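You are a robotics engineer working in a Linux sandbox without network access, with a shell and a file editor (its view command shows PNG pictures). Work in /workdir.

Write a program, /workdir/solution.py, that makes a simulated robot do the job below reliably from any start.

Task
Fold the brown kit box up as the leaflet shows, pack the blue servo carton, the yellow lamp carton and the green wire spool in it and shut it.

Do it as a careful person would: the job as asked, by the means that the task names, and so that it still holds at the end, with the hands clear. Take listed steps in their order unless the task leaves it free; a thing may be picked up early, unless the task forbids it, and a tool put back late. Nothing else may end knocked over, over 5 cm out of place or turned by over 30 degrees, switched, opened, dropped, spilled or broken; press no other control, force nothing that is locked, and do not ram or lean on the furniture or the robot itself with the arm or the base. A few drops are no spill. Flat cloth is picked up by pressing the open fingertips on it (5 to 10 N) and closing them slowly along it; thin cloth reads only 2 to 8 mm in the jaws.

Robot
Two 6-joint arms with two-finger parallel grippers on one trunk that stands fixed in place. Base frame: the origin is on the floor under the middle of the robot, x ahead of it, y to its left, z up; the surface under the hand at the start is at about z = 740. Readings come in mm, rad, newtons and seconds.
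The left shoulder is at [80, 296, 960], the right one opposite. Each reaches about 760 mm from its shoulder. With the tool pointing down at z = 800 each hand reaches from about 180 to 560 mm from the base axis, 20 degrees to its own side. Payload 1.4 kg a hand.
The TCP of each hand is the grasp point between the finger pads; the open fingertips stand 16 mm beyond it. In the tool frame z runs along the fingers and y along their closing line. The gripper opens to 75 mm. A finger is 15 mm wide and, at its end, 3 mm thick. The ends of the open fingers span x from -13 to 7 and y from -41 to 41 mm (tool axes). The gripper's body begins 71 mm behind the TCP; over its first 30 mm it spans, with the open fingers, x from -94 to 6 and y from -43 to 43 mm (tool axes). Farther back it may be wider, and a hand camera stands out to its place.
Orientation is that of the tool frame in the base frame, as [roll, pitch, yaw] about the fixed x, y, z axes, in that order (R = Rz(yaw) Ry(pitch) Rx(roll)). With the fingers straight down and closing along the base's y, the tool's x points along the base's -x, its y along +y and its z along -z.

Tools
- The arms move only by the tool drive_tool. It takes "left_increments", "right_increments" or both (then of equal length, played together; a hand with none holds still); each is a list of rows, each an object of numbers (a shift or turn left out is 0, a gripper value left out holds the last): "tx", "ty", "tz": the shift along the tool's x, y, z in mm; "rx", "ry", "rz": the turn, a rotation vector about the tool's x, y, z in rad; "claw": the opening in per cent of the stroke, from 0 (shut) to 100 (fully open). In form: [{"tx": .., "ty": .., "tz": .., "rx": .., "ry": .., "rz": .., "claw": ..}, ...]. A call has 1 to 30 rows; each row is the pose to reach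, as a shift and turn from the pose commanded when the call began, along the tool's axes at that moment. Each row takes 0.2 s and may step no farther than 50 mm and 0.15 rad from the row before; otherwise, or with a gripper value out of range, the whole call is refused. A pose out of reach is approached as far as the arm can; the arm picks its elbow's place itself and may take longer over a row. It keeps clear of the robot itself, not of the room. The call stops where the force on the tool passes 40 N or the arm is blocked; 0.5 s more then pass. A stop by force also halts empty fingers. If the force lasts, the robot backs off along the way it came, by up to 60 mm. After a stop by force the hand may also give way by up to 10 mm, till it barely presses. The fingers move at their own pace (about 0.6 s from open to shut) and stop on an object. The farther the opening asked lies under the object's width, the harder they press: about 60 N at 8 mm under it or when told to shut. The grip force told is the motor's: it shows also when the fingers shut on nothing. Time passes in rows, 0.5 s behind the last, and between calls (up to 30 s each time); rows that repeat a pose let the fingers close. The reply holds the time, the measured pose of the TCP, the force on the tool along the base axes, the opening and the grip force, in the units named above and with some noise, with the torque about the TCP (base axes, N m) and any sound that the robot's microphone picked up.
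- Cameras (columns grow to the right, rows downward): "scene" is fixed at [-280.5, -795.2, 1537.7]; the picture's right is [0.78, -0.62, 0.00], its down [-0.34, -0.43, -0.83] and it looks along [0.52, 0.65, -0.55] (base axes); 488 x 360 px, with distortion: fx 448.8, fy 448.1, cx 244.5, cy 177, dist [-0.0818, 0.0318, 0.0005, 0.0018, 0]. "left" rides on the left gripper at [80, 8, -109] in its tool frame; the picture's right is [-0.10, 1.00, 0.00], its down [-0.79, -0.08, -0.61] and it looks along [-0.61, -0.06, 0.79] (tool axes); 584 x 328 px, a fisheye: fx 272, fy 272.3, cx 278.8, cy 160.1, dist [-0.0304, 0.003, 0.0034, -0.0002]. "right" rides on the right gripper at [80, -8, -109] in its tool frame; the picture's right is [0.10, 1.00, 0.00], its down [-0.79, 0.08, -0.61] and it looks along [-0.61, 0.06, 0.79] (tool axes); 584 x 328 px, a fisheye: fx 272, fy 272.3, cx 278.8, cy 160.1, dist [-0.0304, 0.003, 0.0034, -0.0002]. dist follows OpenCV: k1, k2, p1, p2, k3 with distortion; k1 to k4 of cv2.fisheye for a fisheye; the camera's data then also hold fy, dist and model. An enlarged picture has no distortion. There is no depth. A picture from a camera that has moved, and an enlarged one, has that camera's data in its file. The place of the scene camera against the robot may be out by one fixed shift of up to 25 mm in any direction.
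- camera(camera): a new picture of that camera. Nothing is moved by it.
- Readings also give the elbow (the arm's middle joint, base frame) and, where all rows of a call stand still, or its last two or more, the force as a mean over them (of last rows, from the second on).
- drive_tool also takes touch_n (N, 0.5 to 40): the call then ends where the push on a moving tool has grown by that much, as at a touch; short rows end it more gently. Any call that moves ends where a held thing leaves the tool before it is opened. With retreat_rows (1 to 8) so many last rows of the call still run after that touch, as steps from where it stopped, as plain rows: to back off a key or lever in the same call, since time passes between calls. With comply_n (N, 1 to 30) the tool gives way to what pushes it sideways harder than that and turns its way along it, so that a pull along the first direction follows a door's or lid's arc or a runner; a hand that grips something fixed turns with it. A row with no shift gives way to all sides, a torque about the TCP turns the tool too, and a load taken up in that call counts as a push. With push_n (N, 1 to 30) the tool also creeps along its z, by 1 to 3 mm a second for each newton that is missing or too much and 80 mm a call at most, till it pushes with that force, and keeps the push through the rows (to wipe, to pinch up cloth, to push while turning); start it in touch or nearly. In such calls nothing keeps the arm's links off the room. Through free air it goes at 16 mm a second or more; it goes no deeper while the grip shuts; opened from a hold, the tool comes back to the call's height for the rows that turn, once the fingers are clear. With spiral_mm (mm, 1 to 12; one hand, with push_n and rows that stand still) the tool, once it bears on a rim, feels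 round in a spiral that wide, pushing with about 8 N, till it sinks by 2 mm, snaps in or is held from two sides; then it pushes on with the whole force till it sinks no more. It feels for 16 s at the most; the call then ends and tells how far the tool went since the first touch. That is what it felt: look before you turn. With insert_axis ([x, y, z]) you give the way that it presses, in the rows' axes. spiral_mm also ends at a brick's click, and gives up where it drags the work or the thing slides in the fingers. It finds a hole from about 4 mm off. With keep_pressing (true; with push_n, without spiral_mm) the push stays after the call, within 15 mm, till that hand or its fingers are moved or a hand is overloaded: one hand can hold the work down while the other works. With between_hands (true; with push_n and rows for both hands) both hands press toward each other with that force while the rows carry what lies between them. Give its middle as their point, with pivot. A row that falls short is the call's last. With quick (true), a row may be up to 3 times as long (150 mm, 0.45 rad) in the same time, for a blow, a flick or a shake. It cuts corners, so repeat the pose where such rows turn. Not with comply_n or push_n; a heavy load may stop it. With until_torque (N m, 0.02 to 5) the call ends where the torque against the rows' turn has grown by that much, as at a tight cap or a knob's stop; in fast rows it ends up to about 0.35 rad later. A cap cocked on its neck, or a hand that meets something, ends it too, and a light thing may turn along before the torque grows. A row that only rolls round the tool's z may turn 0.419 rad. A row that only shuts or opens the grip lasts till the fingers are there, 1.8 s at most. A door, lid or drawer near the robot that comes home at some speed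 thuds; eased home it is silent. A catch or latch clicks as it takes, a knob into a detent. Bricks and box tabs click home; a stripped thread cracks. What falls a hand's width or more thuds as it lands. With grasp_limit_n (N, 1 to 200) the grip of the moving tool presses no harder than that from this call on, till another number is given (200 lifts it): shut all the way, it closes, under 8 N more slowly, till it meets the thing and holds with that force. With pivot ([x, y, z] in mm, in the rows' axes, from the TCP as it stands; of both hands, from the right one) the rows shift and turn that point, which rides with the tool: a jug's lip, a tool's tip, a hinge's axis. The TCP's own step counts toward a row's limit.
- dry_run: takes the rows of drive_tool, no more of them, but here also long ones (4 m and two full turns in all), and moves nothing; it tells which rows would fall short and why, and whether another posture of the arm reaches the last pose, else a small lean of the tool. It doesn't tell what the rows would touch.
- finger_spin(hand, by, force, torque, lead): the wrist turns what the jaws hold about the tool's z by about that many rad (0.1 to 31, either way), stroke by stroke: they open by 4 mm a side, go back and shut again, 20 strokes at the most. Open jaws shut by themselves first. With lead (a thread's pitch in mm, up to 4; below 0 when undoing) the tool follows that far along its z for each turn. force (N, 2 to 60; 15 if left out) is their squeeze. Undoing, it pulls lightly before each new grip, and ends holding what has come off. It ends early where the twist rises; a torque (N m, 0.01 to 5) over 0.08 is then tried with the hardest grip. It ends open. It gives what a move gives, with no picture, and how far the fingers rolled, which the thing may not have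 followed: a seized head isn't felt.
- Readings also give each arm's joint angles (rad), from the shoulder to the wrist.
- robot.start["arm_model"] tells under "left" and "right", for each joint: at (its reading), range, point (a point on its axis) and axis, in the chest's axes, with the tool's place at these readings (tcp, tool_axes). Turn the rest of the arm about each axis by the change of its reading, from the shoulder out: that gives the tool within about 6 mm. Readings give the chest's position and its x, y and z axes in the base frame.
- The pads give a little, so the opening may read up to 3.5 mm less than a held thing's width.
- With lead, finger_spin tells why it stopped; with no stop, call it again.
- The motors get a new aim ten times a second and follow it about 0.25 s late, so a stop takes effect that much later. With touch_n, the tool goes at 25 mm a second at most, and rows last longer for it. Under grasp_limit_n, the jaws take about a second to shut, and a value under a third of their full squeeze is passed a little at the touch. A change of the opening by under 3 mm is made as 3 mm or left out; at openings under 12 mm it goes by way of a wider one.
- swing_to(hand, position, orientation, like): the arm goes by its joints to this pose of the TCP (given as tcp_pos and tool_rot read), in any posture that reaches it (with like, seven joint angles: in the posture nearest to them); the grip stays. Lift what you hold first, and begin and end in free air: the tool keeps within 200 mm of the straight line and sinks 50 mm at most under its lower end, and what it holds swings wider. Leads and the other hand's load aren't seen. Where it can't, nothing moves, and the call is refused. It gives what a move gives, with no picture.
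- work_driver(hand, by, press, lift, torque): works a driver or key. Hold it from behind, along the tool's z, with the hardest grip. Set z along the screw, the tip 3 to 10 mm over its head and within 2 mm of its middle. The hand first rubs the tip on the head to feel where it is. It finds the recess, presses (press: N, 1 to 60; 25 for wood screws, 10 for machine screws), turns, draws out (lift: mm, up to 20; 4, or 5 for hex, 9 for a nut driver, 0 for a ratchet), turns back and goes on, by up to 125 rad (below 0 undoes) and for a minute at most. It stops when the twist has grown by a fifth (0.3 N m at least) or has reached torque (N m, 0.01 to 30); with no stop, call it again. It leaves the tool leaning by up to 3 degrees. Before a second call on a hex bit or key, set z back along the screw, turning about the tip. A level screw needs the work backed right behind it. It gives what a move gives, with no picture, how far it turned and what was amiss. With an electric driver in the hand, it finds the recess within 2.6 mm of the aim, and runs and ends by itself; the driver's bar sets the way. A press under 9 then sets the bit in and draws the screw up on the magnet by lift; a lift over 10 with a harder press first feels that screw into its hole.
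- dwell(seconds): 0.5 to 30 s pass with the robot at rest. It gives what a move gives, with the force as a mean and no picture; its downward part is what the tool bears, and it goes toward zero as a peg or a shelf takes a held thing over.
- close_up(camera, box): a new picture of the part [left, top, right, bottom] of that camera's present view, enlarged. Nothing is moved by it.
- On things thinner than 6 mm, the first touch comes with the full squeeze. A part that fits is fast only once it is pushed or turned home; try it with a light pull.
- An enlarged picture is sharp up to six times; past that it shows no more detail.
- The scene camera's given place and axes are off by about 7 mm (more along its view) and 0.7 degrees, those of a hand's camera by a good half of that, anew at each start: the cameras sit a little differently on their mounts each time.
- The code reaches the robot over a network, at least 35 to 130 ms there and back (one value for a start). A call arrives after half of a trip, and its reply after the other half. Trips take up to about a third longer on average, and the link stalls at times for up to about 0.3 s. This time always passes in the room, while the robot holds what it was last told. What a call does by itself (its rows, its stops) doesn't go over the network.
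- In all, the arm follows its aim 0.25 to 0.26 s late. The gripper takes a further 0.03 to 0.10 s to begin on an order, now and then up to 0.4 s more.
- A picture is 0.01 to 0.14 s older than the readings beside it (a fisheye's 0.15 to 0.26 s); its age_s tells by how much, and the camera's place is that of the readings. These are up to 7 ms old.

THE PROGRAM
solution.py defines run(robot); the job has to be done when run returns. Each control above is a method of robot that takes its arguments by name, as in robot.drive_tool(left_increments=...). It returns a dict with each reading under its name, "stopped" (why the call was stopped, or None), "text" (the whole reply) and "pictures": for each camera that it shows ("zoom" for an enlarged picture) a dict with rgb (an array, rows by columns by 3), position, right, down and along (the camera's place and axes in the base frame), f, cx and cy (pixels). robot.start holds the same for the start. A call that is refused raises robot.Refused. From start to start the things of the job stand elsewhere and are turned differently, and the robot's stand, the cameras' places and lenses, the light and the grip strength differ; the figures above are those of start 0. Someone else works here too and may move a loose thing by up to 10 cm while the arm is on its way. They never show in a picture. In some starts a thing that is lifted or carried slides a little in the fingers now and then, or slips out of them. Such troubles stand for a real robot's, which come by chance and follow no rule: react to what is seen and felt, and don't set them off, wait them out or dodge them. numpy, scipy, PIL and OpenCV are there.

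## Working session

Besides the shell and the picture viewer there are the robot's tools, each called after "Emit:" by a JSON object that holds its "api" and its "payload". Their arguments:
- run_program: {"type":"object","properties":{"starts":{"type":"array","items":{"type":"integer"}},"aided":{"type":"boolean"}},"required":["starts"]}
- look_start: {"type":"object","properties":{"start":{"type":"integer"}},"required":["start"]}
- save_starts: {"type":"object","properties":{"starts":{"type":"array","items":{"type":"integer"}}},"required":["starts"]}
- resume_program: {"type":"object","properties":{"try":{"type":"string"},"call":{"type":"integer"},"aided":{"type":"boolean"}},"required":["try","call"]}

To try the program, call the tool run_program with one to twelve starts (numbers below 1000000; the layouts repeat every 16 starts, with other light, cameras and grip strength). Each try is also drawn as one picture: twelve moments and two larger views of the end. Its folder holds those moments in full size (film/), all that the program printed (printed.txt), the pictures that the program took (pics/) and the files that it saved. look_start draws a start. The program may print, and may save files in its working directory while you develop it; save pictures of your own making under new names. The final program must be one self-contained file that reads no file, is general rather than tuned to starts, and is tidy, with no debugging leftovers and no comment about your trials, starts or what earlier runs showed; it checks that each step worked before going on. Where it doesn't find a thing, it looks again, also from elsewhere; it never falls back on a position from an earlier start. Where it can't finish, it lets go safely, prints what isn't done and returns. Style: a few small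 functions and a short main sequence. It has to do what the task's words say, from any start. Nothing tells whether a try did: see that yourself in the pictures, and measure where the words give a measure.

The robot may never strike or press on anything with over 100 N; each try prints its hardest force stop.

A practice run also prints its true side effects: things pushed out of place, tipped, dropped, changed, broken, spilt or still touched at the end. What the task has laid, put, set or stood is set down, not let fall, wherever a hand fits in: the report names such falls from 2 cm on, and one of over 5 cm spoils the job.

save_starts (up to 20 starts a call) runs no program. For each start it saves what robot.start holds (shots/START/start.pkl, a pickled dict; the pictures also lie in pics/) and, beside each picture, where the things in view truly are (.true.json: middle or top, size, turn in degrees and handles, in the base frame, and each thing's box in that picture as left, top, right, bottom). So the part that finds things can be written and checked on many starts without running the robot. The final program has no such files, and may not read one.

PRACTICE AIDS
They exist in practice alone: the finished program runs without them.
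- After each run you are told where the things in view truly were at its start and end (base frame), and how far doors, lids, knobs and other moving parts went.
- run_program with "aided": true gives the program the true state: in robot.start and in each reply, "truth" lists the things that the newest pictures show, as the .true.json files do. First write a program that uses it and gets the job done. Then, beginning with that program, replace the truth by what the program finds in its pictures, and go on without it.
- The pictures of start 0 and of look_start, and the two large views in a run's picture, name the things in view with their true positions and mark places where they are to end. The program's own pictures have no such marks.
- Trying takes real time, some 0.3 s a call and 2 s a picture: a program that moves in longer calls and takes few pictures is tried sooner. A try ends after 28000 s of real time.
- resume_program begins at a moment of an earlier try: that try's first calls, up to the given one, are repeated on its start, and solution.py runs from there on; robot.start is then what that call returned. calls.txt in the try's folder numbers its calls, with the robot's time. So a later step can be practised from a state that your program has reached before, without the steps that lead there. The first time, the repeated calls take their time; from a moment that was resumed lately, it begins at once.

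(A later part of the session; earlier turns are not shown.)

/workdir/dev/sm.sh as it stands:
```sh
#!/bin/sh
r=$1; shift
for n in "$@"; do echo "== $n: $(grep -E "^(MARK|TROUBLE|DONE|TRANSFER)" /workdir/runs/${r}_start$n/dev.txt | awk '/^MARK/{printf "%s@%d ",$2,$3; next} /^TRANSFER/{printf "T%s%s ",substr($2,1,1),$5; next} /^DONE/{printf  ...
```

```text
truly, at the start (base frame, mm): brown kit box middle [428.0, -64.0, 741.0], turned 141.0 degrees; blue servo carton middle [525.0, 281.0, 751.0], turned -162.0 degrees; brown kit box inside top [426.0, -66.0, 743.0], turned 141.0 degrees; yellow lamp carton middle [551.0, 189.0, 750.0], turned -81.0 degrees; green wire spool middle [699.0, 155.0, 751.0], turned -24.0 degrees; brown kit box right back ear middle [272.0, -74.0, 741.0], turned to 0.0 degrees (shut 90.0, open 0.0); brown kit box back wall middle [361.0, -147.0, 741.0], turned to -0.0 degrees (shut 90.0, open 0.0); brown kit box right lid wing middle [214.0, -162.0, 741.0], turned to 0.0 degrees (shut 90.0, open 0.0); brown kit box right side middle [337.0, 8.0, 741.0], turned to 0.0 degrees (shut 90.0, open 0.0); brown kit box lid middle [298.0, -225.0, 741.0], turned to -0.0 degrees (shut 90.0, open 0.0); brown kit box left back ear middle [452.0, -219.0, 741.0], turned to 0.0 degrees (shut 90.0, open 0.0); brown kit box left lid wing middle [379.0, -294.0, 741.0], turned to 0.0 degrees (shut 90.0, open 0.0); brown kit box right front ear middle [405.0, 92.0, 741.0], turned to -0.0 degrees (shut 90.0, open 0.0); brown kit box left side middle [518.0, -137.0, 741.0], turned to 0.0 degrees (shut 90.0, open 0.0); brown kit box lid flap middle [238.0, -300.0, 741.0], turned to 0.0 degrees (shut 90.0, open 0.0); brown kit box front wall middle [494.0, 18.0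, 741.0], turned to -0.0 degrees (shut 90.0, open 0.0)
truly, at the end (base frame, mm): brown kit box middle [415.0, -86.0, 742.0], turned 149.0 degrees; blue servo carton middle [525.0, 281.0, 751.0], turned -162.0 degrees; brown kit box inside top [414.0, -88.0, 743.0], turned 149.0 degrees; yellow lamp carton middle [551.0, 189.0, 750.0], turned -81.0 degrees; green wire spool middle [699.0, 155.0, 751.0], turned -24.0 degrees; brown kit box right front ear middle [401.0, 12.0, 765.0], turned to 89.9 degrees (shut 90.0, open 0.0); brown kit box inner wall middle [486.0, 35.0, 770.0], turned to 2.4 degrees (shut 90.0, open 0.0); brown kit box wall top middle [481.0, 27.0, 745.0], turned to 66.5 degrees (shut 90.0, open 0.0); brown kit box front wall middle [468.0, 5.0, 742.0], turned to 0.0 degrees (shut 90.0, open 0.0); brown kit box right side middle [337.0, -40.0, 766.0], turned to 91.9 degrees (shut 90.0, open 0.0); brown kit box left front ear middle [508.0, -49.0, 765.0], turned to 88.2 degrees (shut 90.0, open 0.0); brown kit box right back ear middle [321.0, -119.0, 765.0], turned to 95.3 degrees (shut 90.0, open 0.0); brown kit box left side middle [493.0, -132.0, 766.0], turned to 91.9 degrees (shut 90.0, open 0.0); brown kit box left back ear middle [429.0, -187.0, 765.0], turned to 88.2 degrees (shut 90.0, open 0.0); brown kit box back wall middle [361.0, -177.0, 741.0], turned to -0.0 degrees (shut 90.0, open 0.0); brown kit box lid flap middle [261.0, -347.0, 742.0], turned to 0.0 degrees (shut 90.0, open 0.0)
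truly, parts that move: brown kit box right back ear turns from 90 (shut) to 0 (open) degrees: 0 at the start, -76 to 163.2 on the way, 95.3 at the end; brown kit box back wall turns from 90 (shut) to 0 (open) degrees: -0 at the start, -0.2 to 0.3 on the way, -0 at the end; brown kit box right lid wing turns from 90 (shut) to 0 (open) degrees: 0 at the start, 0 to 0.1 on the way, 0.1 at the end; brown kit box right side turns from 90 (shut) to 0 (open) degrees: 0 at the start, 0 to 160.1 on the way, 91.9 at the end; brown kit box lid turns from 90 (shut) to 0 (open) degrees: -0 at the start, -0.3 to 0.1 on the way, -0.1 at the end; brown kit box left back ear turns from 90 (shut) to 0 (open) degrees: 0 at the start, -77.9 to 151.3 on the way, 88.2 at the end; brown kit box left lid wing turns from 90 (shut) to 0 (open) degrees: 0 at the start, 0 to 0.1 on the way, 0.1 at the end; brown kit box right front ear turns from 90 (shut) to 0 (open) degrees: -0 at the start, -76.1 to 154.1 on the way, 89.9 at the end

start 76: the program ran to its end; ended at 1597 s after 742 calls; force stops 0; side effects: none; picture: runs/079_start76/film.png
truly, at the start (base frame, mm): brown kit box middle [358.0, -133.0, 741.0], turned -166.0 degrees; blue servo carton middle [625.0, 207.0, 751.0], turned -106.0 degrees; brown kit box inside top [358.0, -135.0, 743.0], turned -166.0 degrees; yellow lamp carton middle [576.0, 294.0, 750.0], turned -143.0 degrees; green wire spool middle [429.0, 101.0, 751.0], turned -101.0 degrees; brown kit box front wall middle [333.0, -30.0, 741.0], turned to -0.0 degrees (shut 90.0, open 0.0); brown kit box wall top middle [326.0, -4.0, 741.0], turned to -0.0 degrees (shut 90.0, open 0.0); brown kit box right side middle [245.0, -160.0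, 741.0], turned to 0.0 degrees (shut 90.0, open 0.0); brown kit box right front ear middle [220.0, -56.0, 741.0], turned to -0.0 degrees (shut 90.0, open 0.0); brown kit box inner wall middle [320.0, 23.0, 741.0], turned to 0.0 degrees (shut 90.0, open 0.0); brown kit box left side middle [470.0, -106.0, 741.0], turned to 0.0 degrees (shut 90.0, open 0.0); brown kit box left front ear middle [445.0, -1.0, 741.0], turned to -0.0 degrees (shut 90.0, open 0.0); brown kit box back wall middle [383.0, -236.0, 741.0], turned to -0.0 degrees (shut 90.0, open 0.0); brown kit box right back ear middle [271.0, -262.0, 741.0], turned to 0.0 degrees (shut 90.0, open 0.0); brown kit box left back ear middle [495.0, -208.0, 741.0], turned to 0.0 degrees (shut 90.0, open 0.0); brown kit box lid middle [407.0, -333.0, 741.0], turned to 0.0 degrees (shut 90.0, open 0.0)
truly, at the end (base frame, mm): brown kit box middle [355.0, -183.0, 741.0], turned -175.0 degrees; blue servo carton middle [625.0, 207.0, 751.0], turned -106.0 degrees; brown kit box inside top [355.0, -185.0, 743.0], turned -175.0 degrees; yellow lamp carton middle [576.0, 294.0, 750.0], turned -143.0 degrees; green wire spool middle [430.0, 106.0, 751.0], turned -101.0 degrees; brown kit box right lid wing middle [269.0, -401.0, 742.0], turned to 0.1 degrees (shut 90.0, open 0.0); brown kit box right back ear middle [298.0, -264.0, 765.0], turned to 95.4 degrees (shut 90.0, open 0.0); brown kit box lid middle [374.0, -389.0, 742.0], turned to -0.0 degrees (shut 90.0, open 0.0); brown kit box lid flap middle [383.0, -484.0, 741.0], turned to 0.0 degrees (shut 90.0, open 0.0); brown kit box back wall middle [365.0, -288.0, 742.0], turned to 0.0 degrees (shut 90.0, open 0.0); brown kit box right side middle [264.0,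 -192.0, 766.0], turned to 91.0 degrees (shut 90.0, open 0.0); brown kit box left back ear middle [426.0, -254.0, 765.0], turned to 91.8 degrees (shut 90.0, open 0.0); brown kit box left lid wing middle [479.0, -382.0, 742.0], turned to 0.2 degrees (shut 90.0, open 0.0); brown kit box right front ear middle [286.0, -113.0, 765.0], turned to 94.4 degrees (shut 90.0, open 0.0); brown kit box left side middle [446.0, -175.0, 766.0], turned to 90.5 degrees (shut 90.0, open 0.0); brown kit box left front ear middle [409.0, -100.0, 765.0], turned to 90.8 degrees (shut 90.0, open 0.0)
truly, parts that move: brown kit box front wall turns from 90 (shut) to 0 (open) degrees: -0 at the start, -0.1 to 11.2 on the way, 1.1 at the end; brown kit box wall top turns from 90 (shut) to 0 (open) degrees: -0 at the start, -0 to 157.7 on the way, 87.9 at the end; brown kit box right side turns from 90 (shut) to 0 (open) degrees: 0 at the start, 0 to 160.5 on the way, 91 at the end; brown kit box right front ear turns from 90 (shut) to 0 (open) degrees: -0 at the start, -77.5 to 159.5 on the way, 94.4 at the end; brown kit box inner wall turns from 90 (shut) to 0 (open) degrees: 0 at the start, -3.2 to 12.3 on the way, 1.8 at the end; brown kit box left side turns from 90 (shut) to 0 (open) degrees: 0 at the start, 0 to 159 on the way, 90.5 at the end; brown kit box left front ear turns from 90 (shut) to 0 (open) degrees: -0 at the start, -72.3 to 156.6 on the way, 90.8 at the end; brown kit box back wall turns from 90 (shut) to 0 (open) degrees: -0 at the start, -0.4 to 0.7 on the way, 0 at the end

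start 64: the program ran to its end; ended at 1605 s after 759 calls; force stops 0; side effects: none; picture: runs/079_start64/film.png
truly, at the start (base frame, mm): brown kit box middle [432.0, -23.0, 741.0], turned 163.0 degrees; blue servo carton middle [386.0, 299.0, 751.0], turned 152.0 degrees; brown kit box inside top [432.0, -25.0, 743.0], turned 163.0 degrees; yellow lamp carton middle [528.0, 266.0, 750.0], turned -165.0 degrees; green wire spool middle [699.0, 192.0, 751.0], turned -28.0 degrees; brown kit box right back ear middle [290.0, -89.0, 741.0], turned to 0.0 degrees (shut 90.0, open 0.0); brown kit box right side middle [322.0, 11.0, 741.0], turned to 0.0 degrees (shut 90.0, open 0.0); brown kit box right lid wing middle [269.0, -192.0, 741.0], turned to 0.0 degrees (shut 90.0, open 0.0); brown kit box back wall middle [400.0, -124.0, 741.0], turned to -0.0 degrees (shut 90.0, open 0.0); brown kit box right front ear middle [354.0, 114.0, 741.0], turned to -0.0 degrees (shut 90.0, open 0.0); brown kit box lid middle [370.0, -220.0, 741.0], turned to 0.0 degrees (shut 90.0, open 0.0); brown kit box inner wall middle [480.0, 129.0, 741.0], turned to 0.0 degrees (shut 90.0, open 0.0); brown kit box wall top middle [472.0, 104.0, 741.0], turned to -0.0 degrees (shut 90.0, open 0.0); brown kit box front wall middle [464.0, 78.0, 741.0], turned to -0.0 degrees (shut 90.0, open 0.0); brown kit box left back ear middle [511.0, -158.0, 741.0], turned to 0.0 degrees (shut 90.0, open 0.0); brown kit box lid flap middle [342.0, -312.0, 741.0], turned to 0.0 degrees (shut 90.0, open 0.0)
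truly, at the end (base frame, mm): brown kit box middle [409.0, -19.0, 741.0], turned 174.0 degrees; brown kit box inside top [409.0, -21.0, 743.0], turned 174.0 degrees; folded orange t-shirt middle [-9.0, 588.0, 771.0], turned 1.0 degrees; brown kit box right back ear middle [336.0, -90.0, 766.0], turned to 89.5 degrees (shut 90.0, open 0.0); folded orange t-shirt middle [-13.0, 580.0, 750.0], turned -1.0 degrees; brown kit box back wall middle [400.0, -101.0, 766.0], turned to 87.5 degrees (shut 90.0, open 0.0); brown kit box right front ear middle [355.0, 66.0, 766.0], turned to 89.6 degrees (shut 90.0, open 0.0); brown kit box wall top middle [418.0, 59.0, 790.0], turned to 89.0 degrees (shut 90.0, open 0.0); brown kit box front wall middle [418.0, 62.0, 766.0], turned to 89.4 degrees (shut 90.0, open 0.0)
truly, parts that move: brown kit box right back ear turns from 90 (shut) to 0 (open) degrees: 0 at the start, -76.8 to 162.5 on the way, 89.5 at the end; brown kit box right side turns from 90 (shut) to 0 (open) degrees: 0 at the start, 0 to 160.3 on the way, 89.4 at the end; brown kit box right lid wing turns from 90 (shut) to 0 (open) degrees: 0 at the start, 0 to 148.9 on the way, 87.8 at the end; brown kit box back wall turns from 90 (shut) to 0 (open) degrees: -0 at the start, -0.4 to 90.5 on the way, 87.5 at the end; brown kit box right front ear turns from 90 (shut) to 0 (open) degrees: -0 at the start, -76.9 to 159.7 on the way, 89.6 at the end; brown kit box lid turns from 90 (shut) to 0 (open) degrees: 0 at the start, -0.2 to 93.8 on the way, 93.8 at the end; brown kit box inner wall turns from 90 (shut) to 0 (open) degrees: 0 at the start, -0.1 to 109.7 on the way, 90.2 at the end; brown kit box wall top turns from 90 (shut) to 0 (open) degrees: -0 at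 the start, -0.1 to 98.5 on the way, 89 at the end

start 79: the program ran to its end; ended at 1786 s after 825 calls; force stops 1, the hardest at 40 N; side effects: none; picture: runs/079_start79/film.png
truly, at the start (base frame, mm): brown kit box middle [453.0, 22.0, 741.0], turned 148.0 degrees; blue servo carton middle [695.0, 236.0, 751.0], turned 115.0 degrees; brown kit box inside top [452.0, 21.0, 743.0], turned 148.0 degrees; yellow lamp carton middle [394.0, 254.0, 750.0], turned -171.0 degrees; green wire spool middle [523.0, 308.0, 751.0], turned -109.0 degrees; brown kit box right back ear middle [300.0, -5.0, 741.0], turned to 0.0 degrees (shut 90.0, open 0.0); brown kit box right lid wing middle [253.0, -99.0, 741.0], turned to 0.0 degrees (shut 90.0, open 0.0); brown kit box right front ear middle [413.0, 175.0, 741.0], turned to -0.0 degrees (shut 90.0, open 0.0); brown kit box back wall middle [397.0, -67.0, 741.0], turned to -0.0 degrees (shut 90.0, open 0.0); brown kit box right side middle [355.0, 84.0, 741.0], turned to 0.0 degrees (shut 90.0, open 0.0); brown kit box lid middle [344.0, -152.0, 741.0], turned to 0.0 degrees (shut 90.0, open 0.0); brown kit box lid flap middle [292.0, -234.0, 741.0], turned to 0.0 degrees (shut 90.0, open 0.0); brown kit box inner wall middle [538.0, 158.0, 741.0], turned to 0.0 degrees (shut 90.0, open 0.0); brown kit box wall top middle [524.0, 135.0, 741.0], turned to -0.0 degrees (shut 90.0, open 0.0); brown kit box front wall middle [510.0, 112.0, 741.0], turned to -0.0 degrees (shut 90.0, open 0.0); brown kit box left lid wing middle [431.0, -211.0, 741.0], turned to 0.0 degrees (shut 90.0, open 0.0)
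truly, at the end (base frame, mm): brown kit box middle [419.0, -14.0, 741.0], turned 174.0 degrees; brown kit box inside top [419.0, -16.0, 743.0], turned 174.0 degrees; brown kit box right back ear middle [346.0, -85.0, 766.0], turned to 89.4 degrees (shut 90.0, open 0.0); brown kit box back wall middle [410.0, -97.0, 766.0], turned to 87.4 degrees (shut 90.0, open 0.0); folded orange t-shirt middle [-9.0, 638.0, 771.0], turned 1.0 degrees; brown kit box wall top middle [428.0, 64.0, 790.0], turned to 90.4 degrees (shut 90.0, open 0.0); brown kit box front wall middle [428.0, 67.0, 766.0], turned to 89.4 degrees (shut 90.0, open 0.0)
truly, parts that move: brown kit box right back ear turns from 90 (shut) to 0 (open) degrees: 0 at the start, -72.9 to 162.7 on the way, 89.4 at the end; brown kit box right lid wing turns from 90 (shut) to 0 (open) degrees: 0 at the start, -0.3 to 152 on the way, 89.2 at the end; brown kit box right front ear turns from 90 (shut) to 0 (open) degrees: -0 at the start, -72.9 to 161.2 on the way, 90.1 at the end; brown kit box back wall turns from 90 (shut) to 0 (open) degrees: -0 at the start, -1.3 to 90.6 on the way, 87.4 at the end; brown kit box right side turns from 90 (shut) to 0 (open) degrees: 0 at the start, 0 to 159.1 on the way, 89.3 at the end; brown kit box lid turns from 90 (shut) to 0 (open) degrees: 0 at the start, -0.2 to 93.1 on the way, 93.1 at the end; brown kit box lid flap turns from 90 (shut) to 0 (open) degrees: 0 at the start, 0 to 123.3 on the way, 86.6 at the end; brown kit box inner wall turns from 90 (shut) to 0 (open) degrees: 0 at the start, -1.1 to 110.6 on the way, 88.8 at the end

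start 65: the program ran to its end; ended at 1510 s after 739 calls; force stops 0; side effects: none; picture: runs/079_start65/film.png
truly, at the start (base frame, mm): brown kit box middle [490.0, -44.0, 741.0], turned 172.0 degrees; blue servo carton middle [516.0, 226.0, 751.0], turned -73.0 degrees; brown kit box inside top [489.0, -46.0, 743.0], turned 172.0 degrees; yellow lamp carton middle [592.0, 302.0, 750.0], turned 87.0 degrees; green wire spool middle [703.0, 174.0, 751.0], turned 74.0 degrees; brown kit box right side middle [375.0, -27.0, 741.0], turned to 0.0 degrees (shut 90.0, open 0.0); brown kit box right back ear middle [360.0, -132.0, 741.0], turned to 0.0 degrees (shut 90.0, open 0.0); brown kit box right front ear middle [391.0, 79.0, 741.0], turned to -0.0 degrees (shut 90.0, open 0.0); brown kit box right lid wing middle [355.0, -236.0, 741.0], turned to 0.0 degrees (shut 90.0, open 0.0); brown kit box back wall middle [474.0, -149.0, 741.0], turned to -0.0 degrees (shut 90.0, open 0.0); brown kit box front wall middle [505.0, 60.0, 741.0], turned to -0.0 degrees (shut 90.0, open 0.0); brown kit box wall top middle [509.0, 88.0, 741.0], turned to -0.0 degrees (shut 90.0, open 0.0); brown kit box inner wall middle [513.0, 114.0, 741.0], turned to 0.0 degrees (shut 90.0, open 0.0); brown kit box lid middle [460.0, -248.0, 741.0], turned to 0.0 degrees (shut 90.0, open 0.0); brown kit box left side middle [604.0, -61.0, 741.0], turned to 0.0 degrees (shut 90.0, open 0.0); brown kit box left back ear middle [589.0, -165.0, 741.0], turned to 0.0 degrees (shut 90.0, open 0.0)
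truly, at the end (base frame, mm): brown kit box middle [408.0, -3.0, 741.0], turned 173.0 degrees; brown kit box inside top [408.0, -5.0, 743.0], turned 173.0 degrees; folded orange t-shirt middle [41.0, 588.0, 771.0], turned 1.0 degrees; brown kit box right back ear middle [335.0, -73.0, 766.0], turned to 89.5 degrees (shut 90.0, open 0.0); brown kit box wall top middle [417.0, 75.0, 790.0], turned to 89.3 degrees (shut 90.0, open 0.0); brown kit box back wall middle [399.0, -85.0, 766.0], turned to 87.5 degrees (shut 90.0, open 0.0); brown kit box front wall middle [417.0, 78.0, 766.0], turned to 89.4 degrees (shut 90.0, open 0.0); brown kit box inner wall middle [417.0, 71.0, 766.0], turned to 89.8 degrees (shut 90.0, open 0.0); brown kit box left back ear middle [463.0, -88.0, 766.0], turned to 89.5 degrees (shut 90.0, open 0.0)
truly, parts that move: brown kit box right side turns from 90 (shut) to 0 (open) degrees: 0 at the start, 0 to 159.3 on the way, 89.3 at the end; brown kit box right back ear turns from 90 (shut) to 0 (open) degrees: 0 at the start, -73.5 to 163.8 on the way, 89.5 at the end; brown kit box right front ear turns from 90 (shut) to 0 (open) degrees: -0 at the start, -73.5 to 162.7 on the way, 89.6 at the end; brown kit box right lid wing turns from 90 (shut) to 0 (open) degrees: 0 at the start, 0 to 151.2 on the way, 88.5 at the end; brown kit box back wall turns from 90 (shut) to 0 (open) degrees: -0 at the start, -0.8 to 90.6 on the way, 87.5 at the end; brown kit box front wall turns from 90 (shut) to 0 (open) degrees: -0 at the start, -0.2 to 90.7 on the way, 89.4 at the end; brown kit box wall top turns from 90 (shut) to 0 (open) degrees: -0 at the start, -0.1 to 98.5 on the way, 89.3 at the end; brown kit box inner wall turns from 90 (shut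) to 0 (open) degrees: 0 at the start, -0.6 to 110.1 on the way, 89.8 at the end

start 69: the program ran to its end; ended at 1984 s after 957 calls; force stops 0; side effects: none; picture: runs/079_start69/film.png
truly, at the start (base frame, mm): brown kit box middle [356.0, -89.0, 741.0], turned 171.0 degrees; blue servo carton middle [328.0, 202.0, 751.0], turned 138.0 degrees; brown kit box inside top [355.0, -91.0, 743.0], turned 171.0 degrees; yellow lamp carton middle [437.0, 217.0, 750.0], turned 152.0 degrees; green wire spool middle [551.0, 123.0, 751.0], turned -78.0 degrees; brown kit box right side middle [241.0, -70.0, 741.0], turned to 0.0 degrees (shut 90.0, open 0.0); brown kit box right front ear middle [259.0, 36.0, 741.0], turned to -0.0 degrees (shut 90.0, open 0.0); brown kit box right back ear middle [224.0, -174.0, 741.0], turned to 0.0 degrees (shut 90.0, open 0.0); brown kit box front wall middle [373.0, 15.0, 741.0], turned to -0.0 degrees (shut 90.0, open 0.0); brown kit box back wall middle [338.0, -194.0, 741.0], turned to -0.0 degrees (shut 90.0, open 0.0); brown kit box wall top middle [377.0, 42.0, 741.0], turned to -0.0 degrees (shut 90.0, open 0.0); brown kit box inner wall middle [382.0, 69.0, 741.0], turned to 0.0 degrees (shut 90.0, open 0.0); brown kit box left side middle [470.0, -108.0, 741.0], turned to 0.0 degrees (shut 90.0, open 0.0); brown kit box right lid wing middle [217.0, -279.0, 741.0], turned to 0.0 degrees (shut 90.0, open 0.0); brown kit box left front ear middle [487.0, -2.0, 741.0], turned to -0.0 degrees (shut 90.0, open 0.0); brown kit box left back ear middle [452.0, -212.0, 741.0], turned to 0.0 degrees (shut 90.0, open 0.0)
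truly, at the end (base frame, mm): brown kit box middle [402.0, -12.0, 741.0], turned 171.0 degrees; blue servo carton middle [439.0, -37.0, 754.0], turned 37.0 degrees; brown kit box inside top [402.0, -14.0, 743.0], turned 171.0 degrees; yellow lamp carton middle [360.0, -32.0, 753.0], turned 114.0 degrees; green wire spool middle [408.0, 17.0, 754.0], turned -105.0 degrees; brown kit box back wall middle [389.0, -94.0, 766.0], turned to 87.4 degrees (shut 90.0, open 0.0); brown kit box right front ear middle [353.0, 75.0, 766.0], turned to 89.6 degrees (shut 90.0, open 0.0); brown kit box wall top middle [414.0, 66.0, 789.0], turned to 93.5 degrees (shut 90.0, open 0.0); brown kit box front wall middle [415.0, 69.0, 766.0], turned to 89.4 degrees (shut 90.0, open 0.0); brown kit box inner wall middle [414.0, 62.0, 765.0], turned to 85.6 degrees (shut 90.0, open 0.0); brown kit box lid flap middle [413.0, 57.0, 766.0], turned to 85.7 degrees (shut 90.0, open 0.0)
truly, parts that move: brown kit box right side turns from 90 (shut) to 0 (open) degrees: 0 at the start, 0 to 160.4 on the way, 90 at the end; brown kit box right front ear turns from 90 (shut) to 0 (open) degrees: -0 at the start, -77 to 158.2 on the way, 89.6 at the end; brown kit box right back ear turns from 90 (shut) to 0 (open) degrees: 0 at the start, -77 to 147.9 on the way, 89.4 at the end; brown kit box front wall turns from 90 (shut) to 0 (open) degrees: -0 at the start, -0.1 to 90.6 on the way, 89.4 at the end; brown kit box back wall turns from 90 (shut) to 0 (open) degrees: -0 at the start, -0.8 to 90.5 on the way, 87.4 at the end; brown kit box wall top turns from 90 (shut) to 0 (open) degrees: -0 at the start, -0 to 99 on the way, 93.5 at the end; brown kit box inner wall turns from 90 (shut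) to 0 (open) degrees: 0 at the start, -1.3 to 108.5 on the way, 85.6 at the end; brown kit box left side turns from 90 (shut) to 0 (open) degrees: 0 at the start, 0 to 160 on the way, 89.6 at the end

start 70: the program ran to its end; ended at 1508 s after 754 calls; force stops 1, the hardest at 40 N; side effects: none; picture: runs/079_start70/film.png
truly, at the start (base frame, mm): brown kit box middle [330.0, 0.0, 741.0], turned 154.0 degrees; blue servo carton middle [562.0, 170.0, 751.0], turned 124.0 degrees; brown kit box inside top [329.0, -1.0, 743.0], turned 154.0 degrees; yellow lamp carton middle [436.0, 298.0, 750.0], turned -97.0 degrees; green wire spool middle [446.0, 217.0, 751.0], turned -89.0 degrees; brown kit box right side middle [226.0, 51.0, 741.0], turned to 0.0 degrees (shut 90.0, open 0.0); brown kit box back wall middle [283.0, -95.0, 741.0], turned to -0.0 degrees (shut 90.0, open 0.0); brown kit box right back ear middle [180.0, -43.0, 741.0], turned to 0.0 degrees (shut 90.0, open 0.0); brown kit box front wall middle [377.0, 95.0, 741.0], turned to -0.0 degrees (shut 90.0, open 0.0); brown kit box right front ear middle [274.0, 148.0, 741.0], turned to -0.0 degrees (shut 90.0, open 0.0); brown kit box left side middle [434.0, -51.0, 741.0], turned to 0.0 degrees (shut 90.0, open 0.0); brown kit box wall top middle [389.0, 119.0, 741.0], turned to -0.0 degrees (shut 90.0, open 0.0); brown kit box lid middle [238.0, -185.0, 741.0], turned to 0.0 degrees (shut 90.0, open 0.0); brown kit box left back ear middle [387.0, -145.0, 741.0], turned to 0.0 degrees (shut 90.0, open 0.0); brown kit box right lid wing middle [143.0, -141.0, 741.0], turned to 0.0 degrees (shut 90.0, open 0.0); brown kit box inner wall middle [401.0, 144.0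, 741.0], turned to 0.0 degrees (shut 90.0, open 0.0)
truly, at the end (base frame, mm): brown kit box middle [405.0, -12.0, 741.0], turned 173.0 degrees; brown kit box inside top [405.0, -14.0, 743.0], turned 173.0 degrees; yellow lamp carton middle [359.0, -31.0, 753.0], turned 110.0 degrees; green wire spool middle [410.0, 17.0, 754.0], turned -93.0 degrees; brown kit box right back ear middle [331.0, -82.0, 766.0], turned to 89.5 degrees (shut 90.0, open 0.0); brown kit box back wall middle [395.0, -94.0, 766.0], turned to 87.5 degrees (shut 90.0, open 0.0); brown kit box right front ear middle [353.0, 73.0, 766.0], turned to 89.6 degrees (shut 90.0, open 0.0); brown kit box wall top middle [415.0, 66.0, 790.0], turned to 81.2 degrees (shut 90.0, open 0.0); brown kit box front wall middle [415.0, 69.0, 766.0], turned to 89.5 degrees (shut 90.0, open 0.0); brown kit box inner wall middle [414.0, 62.0, 767.0], turned to 97.8 degrees (shut 90.0, open 0.0); brown kit box lid flap middle [414.0, 57.0, 765.0], turned to 85.5 degrees (shut 90.0, open 0.0)
truly, parts that move: brown kit box right side turns from 90 (shut) to 0 (open) degrees: 0 at the start, 0 to 152.2 on the way, 89.5 at the end; brown kit box back wall turns from 90 (shut) to 0 (open) degrees: -0 at the start, -0.5 to 90.5 on the way, 87.5 at the end; brown kit box right back ear turns from 90 (shut) to 0 (open) degrees: 0 at the start, -50.2 to 162.9 on the way, 89.5 at the end; brown kit box front wall turns from 90 (shut) to 0 (open) degrees: -0 at the start, -0.1 to 90.7 on the way, 89.5 at the end; brown kit box right front ear turns from 90 (shut) to 0 (open) degrees: -0 at the start, -44.3 to 162.5 on the way, 89.6 at the end; brown kit box left side turns from 90 (shut) to 0 (open) degrees: 0 at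 the start, 0 to 160.9 on the way, 90 at the end; brown kit box wall top turns from 90 (shut) to 0 (open) degrees: -0 at the start, -0 to 98.5 on the way, 81.2 at the end; brown kit box lid turns from 90 (shut) to 0 (open) degrees: 0 at the start, -0.2 to 94.3 on the way, 94.3 at the end

start 73: the program ran to its end; ended at 1370 s after 679 calls; force stops 0; side effects: none; picture: runs/079_start73/film.png
truly, at the start (base frame, mm): brown kit box middle [470.0, -26.0, 741.0], turned -171.0 degrees; blue servo carton middle [461.0, 300.0, 751.0], turned 50.0 degrees; brown kit box inside top [470.0, -27.0, 743.0], turned -171.0 degrees; yellow lamp carton middle [625.0, 320.0, 750.0], turned 55.0 degrees; green wire spool middle [596.0, 184.0, 751.0], turned -4.0 degrees; brown kit box right side middle [355.0, -43.0, 741.0], turned to 0.0 degrees (shut 90.0, open 0.0); brown kit box right front ear middle [339.0, 63.0, 741.0], turned to -0.0 degrees (shut 90.0, open 0.0); brown kit box right back ear middle [372.0, -147.0, 741.0], turned to 0.0 degrees (shut 90.0, open 0.0); brown kit box front wall middle [453.0, 79.0, 741.0], turned to -0.0 degrees (shut 90.0, open 0.0); brown kit box wall top middle [449.0, 106.0, 741.0], turned to -0.0 degrees (shut 90.0, open 0.0); brown kit box inner wall middle [445.0, 133.0, 741.0], turned to 0.0 degrees (shut 90.0, open 0.0); folded orange t-shirt middle [41.0, 588.0, 771.0], turned 1.0 degrees; brown kit box back wall middle [486.0, -130.0, 741.0], turned to -0.0 degrees (shut 90.0, open 0.0); folded orange t-shirt middle [38.0, 580.0, 750.0], turned -1.0 degrees; brown kit box right lid wing middle [398.0, -249.0, 741.0], turned to 0.0 degrees (shut 90.0, open 0.0); brown kit box left side middle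 [584.0, -8.0, 741.0], turned to 0.0 degrees (shut 90.0, open 0.0)
truly, at the end (base frame, mm): brown kit box middle [410.0, -11.0, 741.0], turned 174.0 degrees; brown kit box inside top [410.0, -13.0, 743.0], turned 174.0 degrees; green wire spool middle [406.0, 16.0, 754.0], turned -61.0 degrees; brown kit box right back ear middle [338.0, -83.0, 766.0], turned to 89.5 degrees (shut 90.0, open 0.0); brown kit box back wall middle [402.0, -93.0, 766.0], turned to 87.5 degrees (shut 90.0, open 0.0); brown kit box right front ear middle [355.0, 73.0, 766.0], turned to 89.6 degrees (shut 90.0, open 0.0); brown kit box wall top middle [418.0, 67.0, 790.0], turned to 81.0 degrees (shut 90.0, open 0.0); brown kit box front wall middle [418.0, 70.0, 766.0], turned to 89.5 degrees (shut 90.0, open 0.0); brown kit box inner wall middle [417.0, 63.0, 767.0], turned to 98.0 degrees (shut 90.0, open 0.0); brown kit box lid flap middle [417.0, 59.0, 766.0], turned to 85.9 degrees (shut 90.0, open 0.0)
truly, parts that move: brown kit box right side turns from 90 (shut) to 0 (open) degrees: 0 at the start, 0 to 159.7 on the way, 89.4 at the end; brown kit box right front ear turns from 90 (shut) to 0 (open) degrees: -0 at the start, -74.9 to 159.5 on the way, 89.6 at the end; brown kit box right back ear turns from 90 (shut) to 0 (open) degrees: 0 at the start, -74.8 to 165.5 on the way, 89.5 at the end; brown kit box front wall turns from 90 (shut) to 0 (open) degrees: -0 at the start, -0.2 to 90.7 on the way, 89.5 at the end; brown kit box wall top turns from 90 (shut) to 0 (open) degrees: -0 at the start, -0 to 98.6 on the way, 81 at the end; brown kit box inner wall turns from 90 (shut) to 0 (open) degrees: 0 at the start, -0.1 to 110.1 on the way, 98 at the end; brown kit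 box back wall turns from 90 (shut) to 0 (open) degrees: -0 at the start, -0.1 to 90.8 on the way, 87.5 at the end; brown kit box right lid wing turns from 90 (shut) to 0 (open) degrees: 0 at the start, 0 to 152.1 on the way, 89 at the end

start 78: the program ran to its end; ended at 1624 s after 779 calls; force stops 1, the hardest at 40 N; side effects: none; picture: runs/079_start78/film.png
truly, at the start (base frame, mm): brown kit box middle [446.0, 89.0, 741.0], turned 163.0 degrees; blue servo carton middle [598.0, 291.0, 751.0], turned 156.0 degrees; brown kit box inside top [445.0, 87.0, 743.0], turned 163.0 degrees; yellow lamp carton middle [733.0, 261.0, 750.0], turned 98.0 degrees; green wire spool middle [669.0, 389.0, 751.0], turned 15.0 degrees; brown kit box right back ear middle [304.0, 23.0, 741.0], turned to 0.0 degrees (shut 90.0, open 0.0); brown kit box right lid wing middle [282.0, -79.0, 741.0], turned to 0.0 degrees (shut 90.0, open 0.0); brown kit box right front ear middle [368.0, 226.0, 741.0], turned to -0.0 degrees (shut 90.0, open 0.0); brown kit box right side middle [335.0, 124.0, 741.0], turned to -0.0 degrees (shut 90.0, open 0.0); brown kit box lid middle [384.0, -108.0, 741.0], turned to -0.0 degrees (shut 90.0, open 0.0); brown kit box back wall middle [414.0, -12.0, 741.0], turned to -0.0 degrees (shut 90.0, open 0.0); brown kit box front wall middle [478.0, 190.0, 741.0], turned to -0.0 degrees (shut 90.0, open 0.0); brown kit box wall top middle [486.0, 216.0, 741.0], turned to -0.0 degrees (shut 90.0, open 0.0); brown kit box inner wall middle [494.0, 241.0, 741.0], turned to 0.0 degrees (shut 90.0, open 0.0); brown kit box lid flap middle [355.0, -200.0, 741.0], turned to 0.0 degrees (shut 90.0, open 0.0); brown kit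 box left lid wing middle [483.0, -143.0, 741.0], turned to 0.0 degrees (shut 90.0, open 0.0)
truly, at the end (base frame, mm): brown kit box middle [406.0, -4.0, 741.0], turned 176.0 degrees; brown kit box inside top [406.0, -5.0, 743.0], turned 176.0 degrees; brown kit box right back ear middle [335.0, -77.0, 766.0], turned to 89.4 degrees (shut 90.0, open 0.0); folded orange t-shirt middle [41.0, 688.0, 771.0], turned 1.0 degrees; brown kit box back wall middle [399.0, -86.0, 766.0], turned to 87.5 degrees (shut 90.0, open 0.0); brown kit box right front ear middle [350.0, 79.0, 766.0], turned to 89.6 degrees (shut 90.0, open 0.0); folded orange t-shirt middle [38.0, 680.0, 750.0], turned -1.0 degrees; brown kit box wall top middle [412.0, 75.0, 789.0], turned to 93.7 degrees (shut 90.0, open 0.0); brown kit box front wall middle [412.0, 78.0, 766.0], turned to 89.4 degrees (shut 90.0, open 0.0); brown kit box inner wall middle [412.0, 71.0, 765.0], turned to 85.5 degrees (shut 90.0, open 0.0)
truly, parts that move: brown kit box right back ear turns from 90 (shut) to 0 (open) degrees: 0 at the start, -74.9 to 164.5 on the way, 89.4 at the end; brown kit box right lid wing turns from 90 (shut) to 0 (open) degrees: 0 at the start, 0 to 151.4 on the way, 88.4 at the end; brown kit box right front ear turns from 90 (shut) to 0 (open) degrees: -0 at the start, -75 to 160.6 on the way, 89.6 at the end; brown kit box right side turns from 90 (shut) to 0 (open) degrees: -0 at the start, -0 to 159.8 on the way, 89.7 at the end; brown kit box lid turns from 90 (shut) to 0 (open) degrees: -0 at the start, -0.2 to 94 on the way, 94 at the end; brown kit box back wall turns from 90 (shut) to 0 (open) degrees: -0 at the start, -0.6 to 90.7 on the way, 87.5 at the end; brown kit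 box front wall turns from 90 (shut) to 0 (open) degrees: -0 at the start, -0.2 to 90.7 on the way, 89.4 at the end; brown kit box wall top turns from 90 (shut) to 0 (open) degrees: -0 at the start, -0 to 98.5 on the way, 93.7 at the end
```

```bash
cd /workdir; tail -30 runs/079_start71/printed.txt; echo ------; tail -60 runs/079_start71/dev.txt | cut -c1-260
```

```text
------
  along 0.0 lean -12 side -1 tilt 42
     . squeezed w66  
     . tilted w43  wt6 iw-1 ls90
    see47 r t565 106/14 (393,-45,200) wt1 ls84 | true (396,-41,200) wt6 ls90 
PRY inner wall
  plan (393,-45,200) 0.49 right way [[384.0, -21.0, 177.0]]
SLIDE [ -9.  24. -23.] right side right 0.93
    see48 r t573 96/22 (394,-43,200) ls87 | true (396,-41,200) wt6 | amiss rfe
     . pinched right side [ 11.6 -15.4  -1.2] [-0.17, -0.02, -0.98] w2  wt6 ls90
     . carried w2  wt6 ls90
    see49 r t584 108/4 (385,-24,177) rfe90 ls90 | true (385,-20,177) wt6 
  plan (385,-24,177) 0.8 left way None
    see50 l t594 133/17 (382,-23,177)  | true (385,-20,177) wt6 | amiss l
  along 13.33333333333333 lean -12 side -1 tilt 42
     . squeezed w68  wt7
     . tilted w53  wt44 iw12
    see51 l t612 162/19 (382,-30,177) wt16 lfe91 | true (384,-29,177)  
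PRY inner wall
  plan (382,-30,177) 0.8 left way None
    see52 l t616 134/33 (381,-31,177)  | true (384,-29,177)  | amiss b
  along 13.33333333333333 lean -12 side -1 tilt 42
     . squeezed w66  lfe88
     . tilted w48  wt57 iw11 lfe88
    see53 l t633 195/6 (379,-42,177) wt23 lfe88 | true (383,-39,177) wt26 
PUSH right side 95
  plan (379,-42,177) -0.78 left way [[425.0, -75.0, 148.0]]
SLIDE [ 46. -33. -29.] right side right 0.93
    see54 r t647 123/12 (381,-41,177)  | true (383,-39,177)  
     . pinched right side [11.6 16.2 -0.4] [-0.15, -0.02, -0.99] w2  wt26
     . carried w2  wt26
    see55 r t659 113/14 (422,-72,149)  | true (425,-69,149)  
  plan (422,-72,149) 0.57 left way None
    see56 r t663 116/16 (423,-73,148)  | true (425,-69,149)  | amiss lfe
  hold right [-31.   37.4   2.4] [0.0, 0.0, -1.0]
    see57 l t674 145/31 (420,-70,149) rs86 | true (425,-69,149) rs82 
  work left [[-0.5, -0.87, -0.0], [-0.3, 0.17, -0.94], [124.79, -3.6, 51.61]]
     . [0. 0. 0.] [0. 0. 0.] lag[-1.8 -0.3  0.9] [-0. -0.  0.]   wt26 rs82 rfe90
     . [0. 0. 0.] [-0.1 -0.1 -0. ] lag[-1.3 -0.7 -0.1] [ 0.2 -0.2  0. ]   wt26 rs82 rfe90
     . [-1.4 -0.  -0.1] [-0.4 -0.1 -0.4] lag[ 3.1 -0.4 -0.9] [ 1.1 -1.   0.2]   wt26 rs92 rfe90
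     . held   wt26 rs92 rfe90
    see58 l t688 160/4 (423,-72,149)  | true (425,-69,149)  
MARK pried 689.5 (423,-72,149) wt23 rs91 rfe91 rbe95 ls90 lfe89 lbe89
FORCED pry
PRY inner wall
  plan (423,-72,149) 0.73 left way None
    see59 l t698 131/7 (421,-73,148)  | true (425,-69,149)  
  along 0.0 lean -18 side -1 tilt 42
     . squeezed w68  
     . tilted w45  wt78 iw13
    see60 l t716 212/52 (416,-85,149) wt36 | true (419,-80,149)  | amiss l
FORCED pry
PRY inner wall
  plan (416,-85,149) 0.67 left way None
    see61 l t720 144/7 (415,-84,149)  | true (419,-80,149)  
  along 6.666666666666665 lean -18 side -1 tilt 42
     . squeezed w54  wt48
     . tilted w10  wt136 iw7
    see62 l t738 228/23 (411,-90,149) wt65 | true (415,-86,149)  
FORCED wt65 iw3 rs92 rfe89 rbe95 ls93 lfe88 lbe90
ROLL
```

```bash
cd /workdir; dev/sm.sh 079 68 77 72 64 79 65 69 70 73 78 71 76 | cut -c1-400; cat dev/x28.py; cat dev/clean.py
```

```text
== 68: surveyed@79 sides@341 Tg-inf Ty-4.24 Tb-4.44 Tg-inf Tb-5.43 Ty-inf Tb-5.45 Tg-3.33 Tb-5.3 Tg-inf Ty-inf [the work is out of reach] Tg-inf Tb-6.45 Ty-inf Tg-5.72 Ty-7.13 Tb-inf pried@1148 front@1245 Tg-4.66 Ty-inf Tb-inf Tg-4.08 Ty-inf Tb-inf raised@1531 Tg-2.83 wings@1868 Tb-inf Tb-inf Tb-6.99 Tb-inf Tb-inf Tb-inf Tb-2.61 Tb-2.26 Ty-2.62 Tg-1.42 packed@2149 DONE end@2233 
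== 77: surveyed@76 Ty-0.3 Tb-2.19 Tg-3.47 sides@388 pried@836 front@943 Tb-5.05 Ty-2.5 raised@1206 wings@1488 Tb-1.9 Tb-1.42 Ty-1.86 Tg-1.85 packed@1655 DONE end@1808 
== 72: surveyed@89 Tg-2.07 Ty-2.72 Tb-2.05 sides@429 pried@893 front@993 raised@1137 wings@1440 Tb-3.39 Ty-0.46 Tg0.43 packed@1587 DONE end@1657 
== 64: surveyed@90 sides@336 pried@787 front@934 raised@1061 wings@1374 Tb-1.83 Ty-0.53 Ty-1.36 Tg-1.65 packed@1531 DONE end@1605 
== 79: surveyed@91 sides@488 pried@998 front@1148 raised@1260 wings@1557 Tb-2.18 Ty-0.43 Tg0.55 packed@1711 DONE end@1785 
== 65: surveyed@92 sides@387 pried@786 front@926 raised@1025 wings@1294 Tb-1.6 Ty-1.59 Tg-1.64 packed@1440 DONE end@1509 
== 69: surveyed@89 Tg0.28 Ty0.31 Tb0.15 sides@532 pried@1042 front@1178 raised@1351 wings@1619 Tb-2.31 Tb-2.23 Ty-0.5 Tg0.29 packed@1772 raised@1843 wings@1844 [row 16 steps farther than a row can; not] DONE end@1984 
== 70: surveyed@85 sides@357 Tg0.55 Tb0.01 Ty0.48 pried@838 front@917 raised@1015 wings@1307 Tb-1.22 Ty-0.49 Tg0.54 packed@1442 DONE end@1508 
== 73: surveyed@89 sides@330 pried@632 front@722 raised@839 wings@1144 Tb-1.79 Ty-1.54 Tg-0.2 packed@1297 DONE end@1369 
== 78: surveyed@87 sides@412 pried@764 pried@843 front@978 raised@1080 wings@1376 Tb-0.9 Ty-5.29 Ty-3.03 Ty-0.58 Tg-0.37 packed@1554 DONE end@1623 
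== 71: surveyed@94 sides@326 pried@689 
== 76: surveyed@86 sides@383 pried@991 pried@1131 pried@1290 pried@1354 pried@1389 pried@1544 end@1597 
_init=Rig.__init__
def init(s,robot): _init(s,robot); RIG[:]=[s]
Rig.__init__=init
_survey=survey
def survey(rig): _survey(rig); print('edge',where(rig.edge)); mark(rig,'surveyed')
def main(robot):
    real_run(robot)
    print('DONE' if 'lid' in RIG[0].locked else 'FAILED',show(truth(RIG[0])))
_roll=roll_front; _plan=Hand.plan; FORCED=[]; LOOSE=[0]
def plan(s,pose,width=None,*a,**k): return _plan(s,pose,0 if LOOSE[0] and width==45 else width,*a,**k)
Hand.plan=plan
def roll_front(rig):
    c=[t['centre'] for t in rig.robot.start.get('truth',[]) if t['name']=='brown kit box']
    if not FORCED and c and min(norm(np.subtract(c[0][:2],p)) for p in((428,-64),(358,-133)))<6:
        FORCED.append(1); LOOSE[0]=1
        for _ in range(4):
            if folded(rig,FRONT)<43: print('FORCED pry'); pry(rig,'inner wall')
        LOOSE[0]=0; fold_ears(rig)
        for name in SIDES: fold(rig,name,86,push_in,name,95)
        print('FORCED',show(rig.box))
    _roll(rig)
"""build the final program: the parts without their debugging lines"""
import ast,re,sys
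src=''.join(open(f'/workdir/dev/{n}.py').read() for n in 'p1_geom p2_cam p3_box p4_hand p5_see p5_survey p6_fold p7_lid p8_pack p9_main'.split())
lines=src.split('\n'); drop=set()
def debug(n):
    if not(isinstance(n,ast.Expr) and isinstance(n.value,ast.Call) and isinstance(n.value.func,ast.Name)): return False
    return n.value.func.id in('trace','log_view','mark') or (n.value.func.id=='print' and ast.get_source_segment(src,n).startswith("print('"))
for n in ast.walk(ast.parse(src)):
    if debug(n): drop|=set(range(n.lineno-1,n.end_lineno))
out='\n'.join(l for k,l in enumerate(lines) if k not in drop)
tree=ast.parse(out)
open(sys.argv[1] if len(sys.argv)>1 else '/workdir/solution.py','w').write(out)
names=[n.id for n in ast.walk(tree) if isinstance(n,ast.Name) and isinstance(n.ctx,ast.Load)]+[n.attr for n in ast.walk(tree) if isinstance(n,ast.Attribute) and isinstance(n.ctx,ast.Load)]
defined={n.name for n in ast.walk(tree) if isinstance(n,(ast.FunctionDef,ast.ClassDef))}|{n.id for n in ast.walk(tree) if isinstance(n,ast.Name) and isinstance(n.ctx,ast.Store)}|{(a.asname or a.name) for n in ast.walk(tree) if isinstance(n,(ast.Import,ast.ImportFrom)) for a in n.names}
args={a.arg for n in ast.walk(tree) if isinstance(n,ast.arguments) for a in n.args+n.kwonlyargs+[x for x in(n.vararg,n.kwarg) if x]}|{n.name for n in ast.walk(tree) if isinstance(n,ast.ExceptHandler)}
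import builtins
print('unused:',sorted(defined-set(names)))
print('undefined:',sorted({n.id for n in ast.walk(tree) if isinstance(n,ast.Name)}-defined-args-set(dir(builtins))))
for f in ast.walk(tree):
    if isinstance(f,ast.FunctionDef):
        st={n.id for n in ast.walk(f) if isinstance(n,ast.Name) and isinstance(n.ctx,ast.Store)}|{a.arg for a in f.args.args}; ld={n.id for n in ast.walk(f) if isinstance(n,ast.Name) and isinstance(n.ctx,ast.Load)}
        if st-ld-{'_','self'}: print('unused in',f.name,st-ld-{'_'})
print(len(out.split('\n')),'lines; longest',max(map(len,out.split('\n'))))
```

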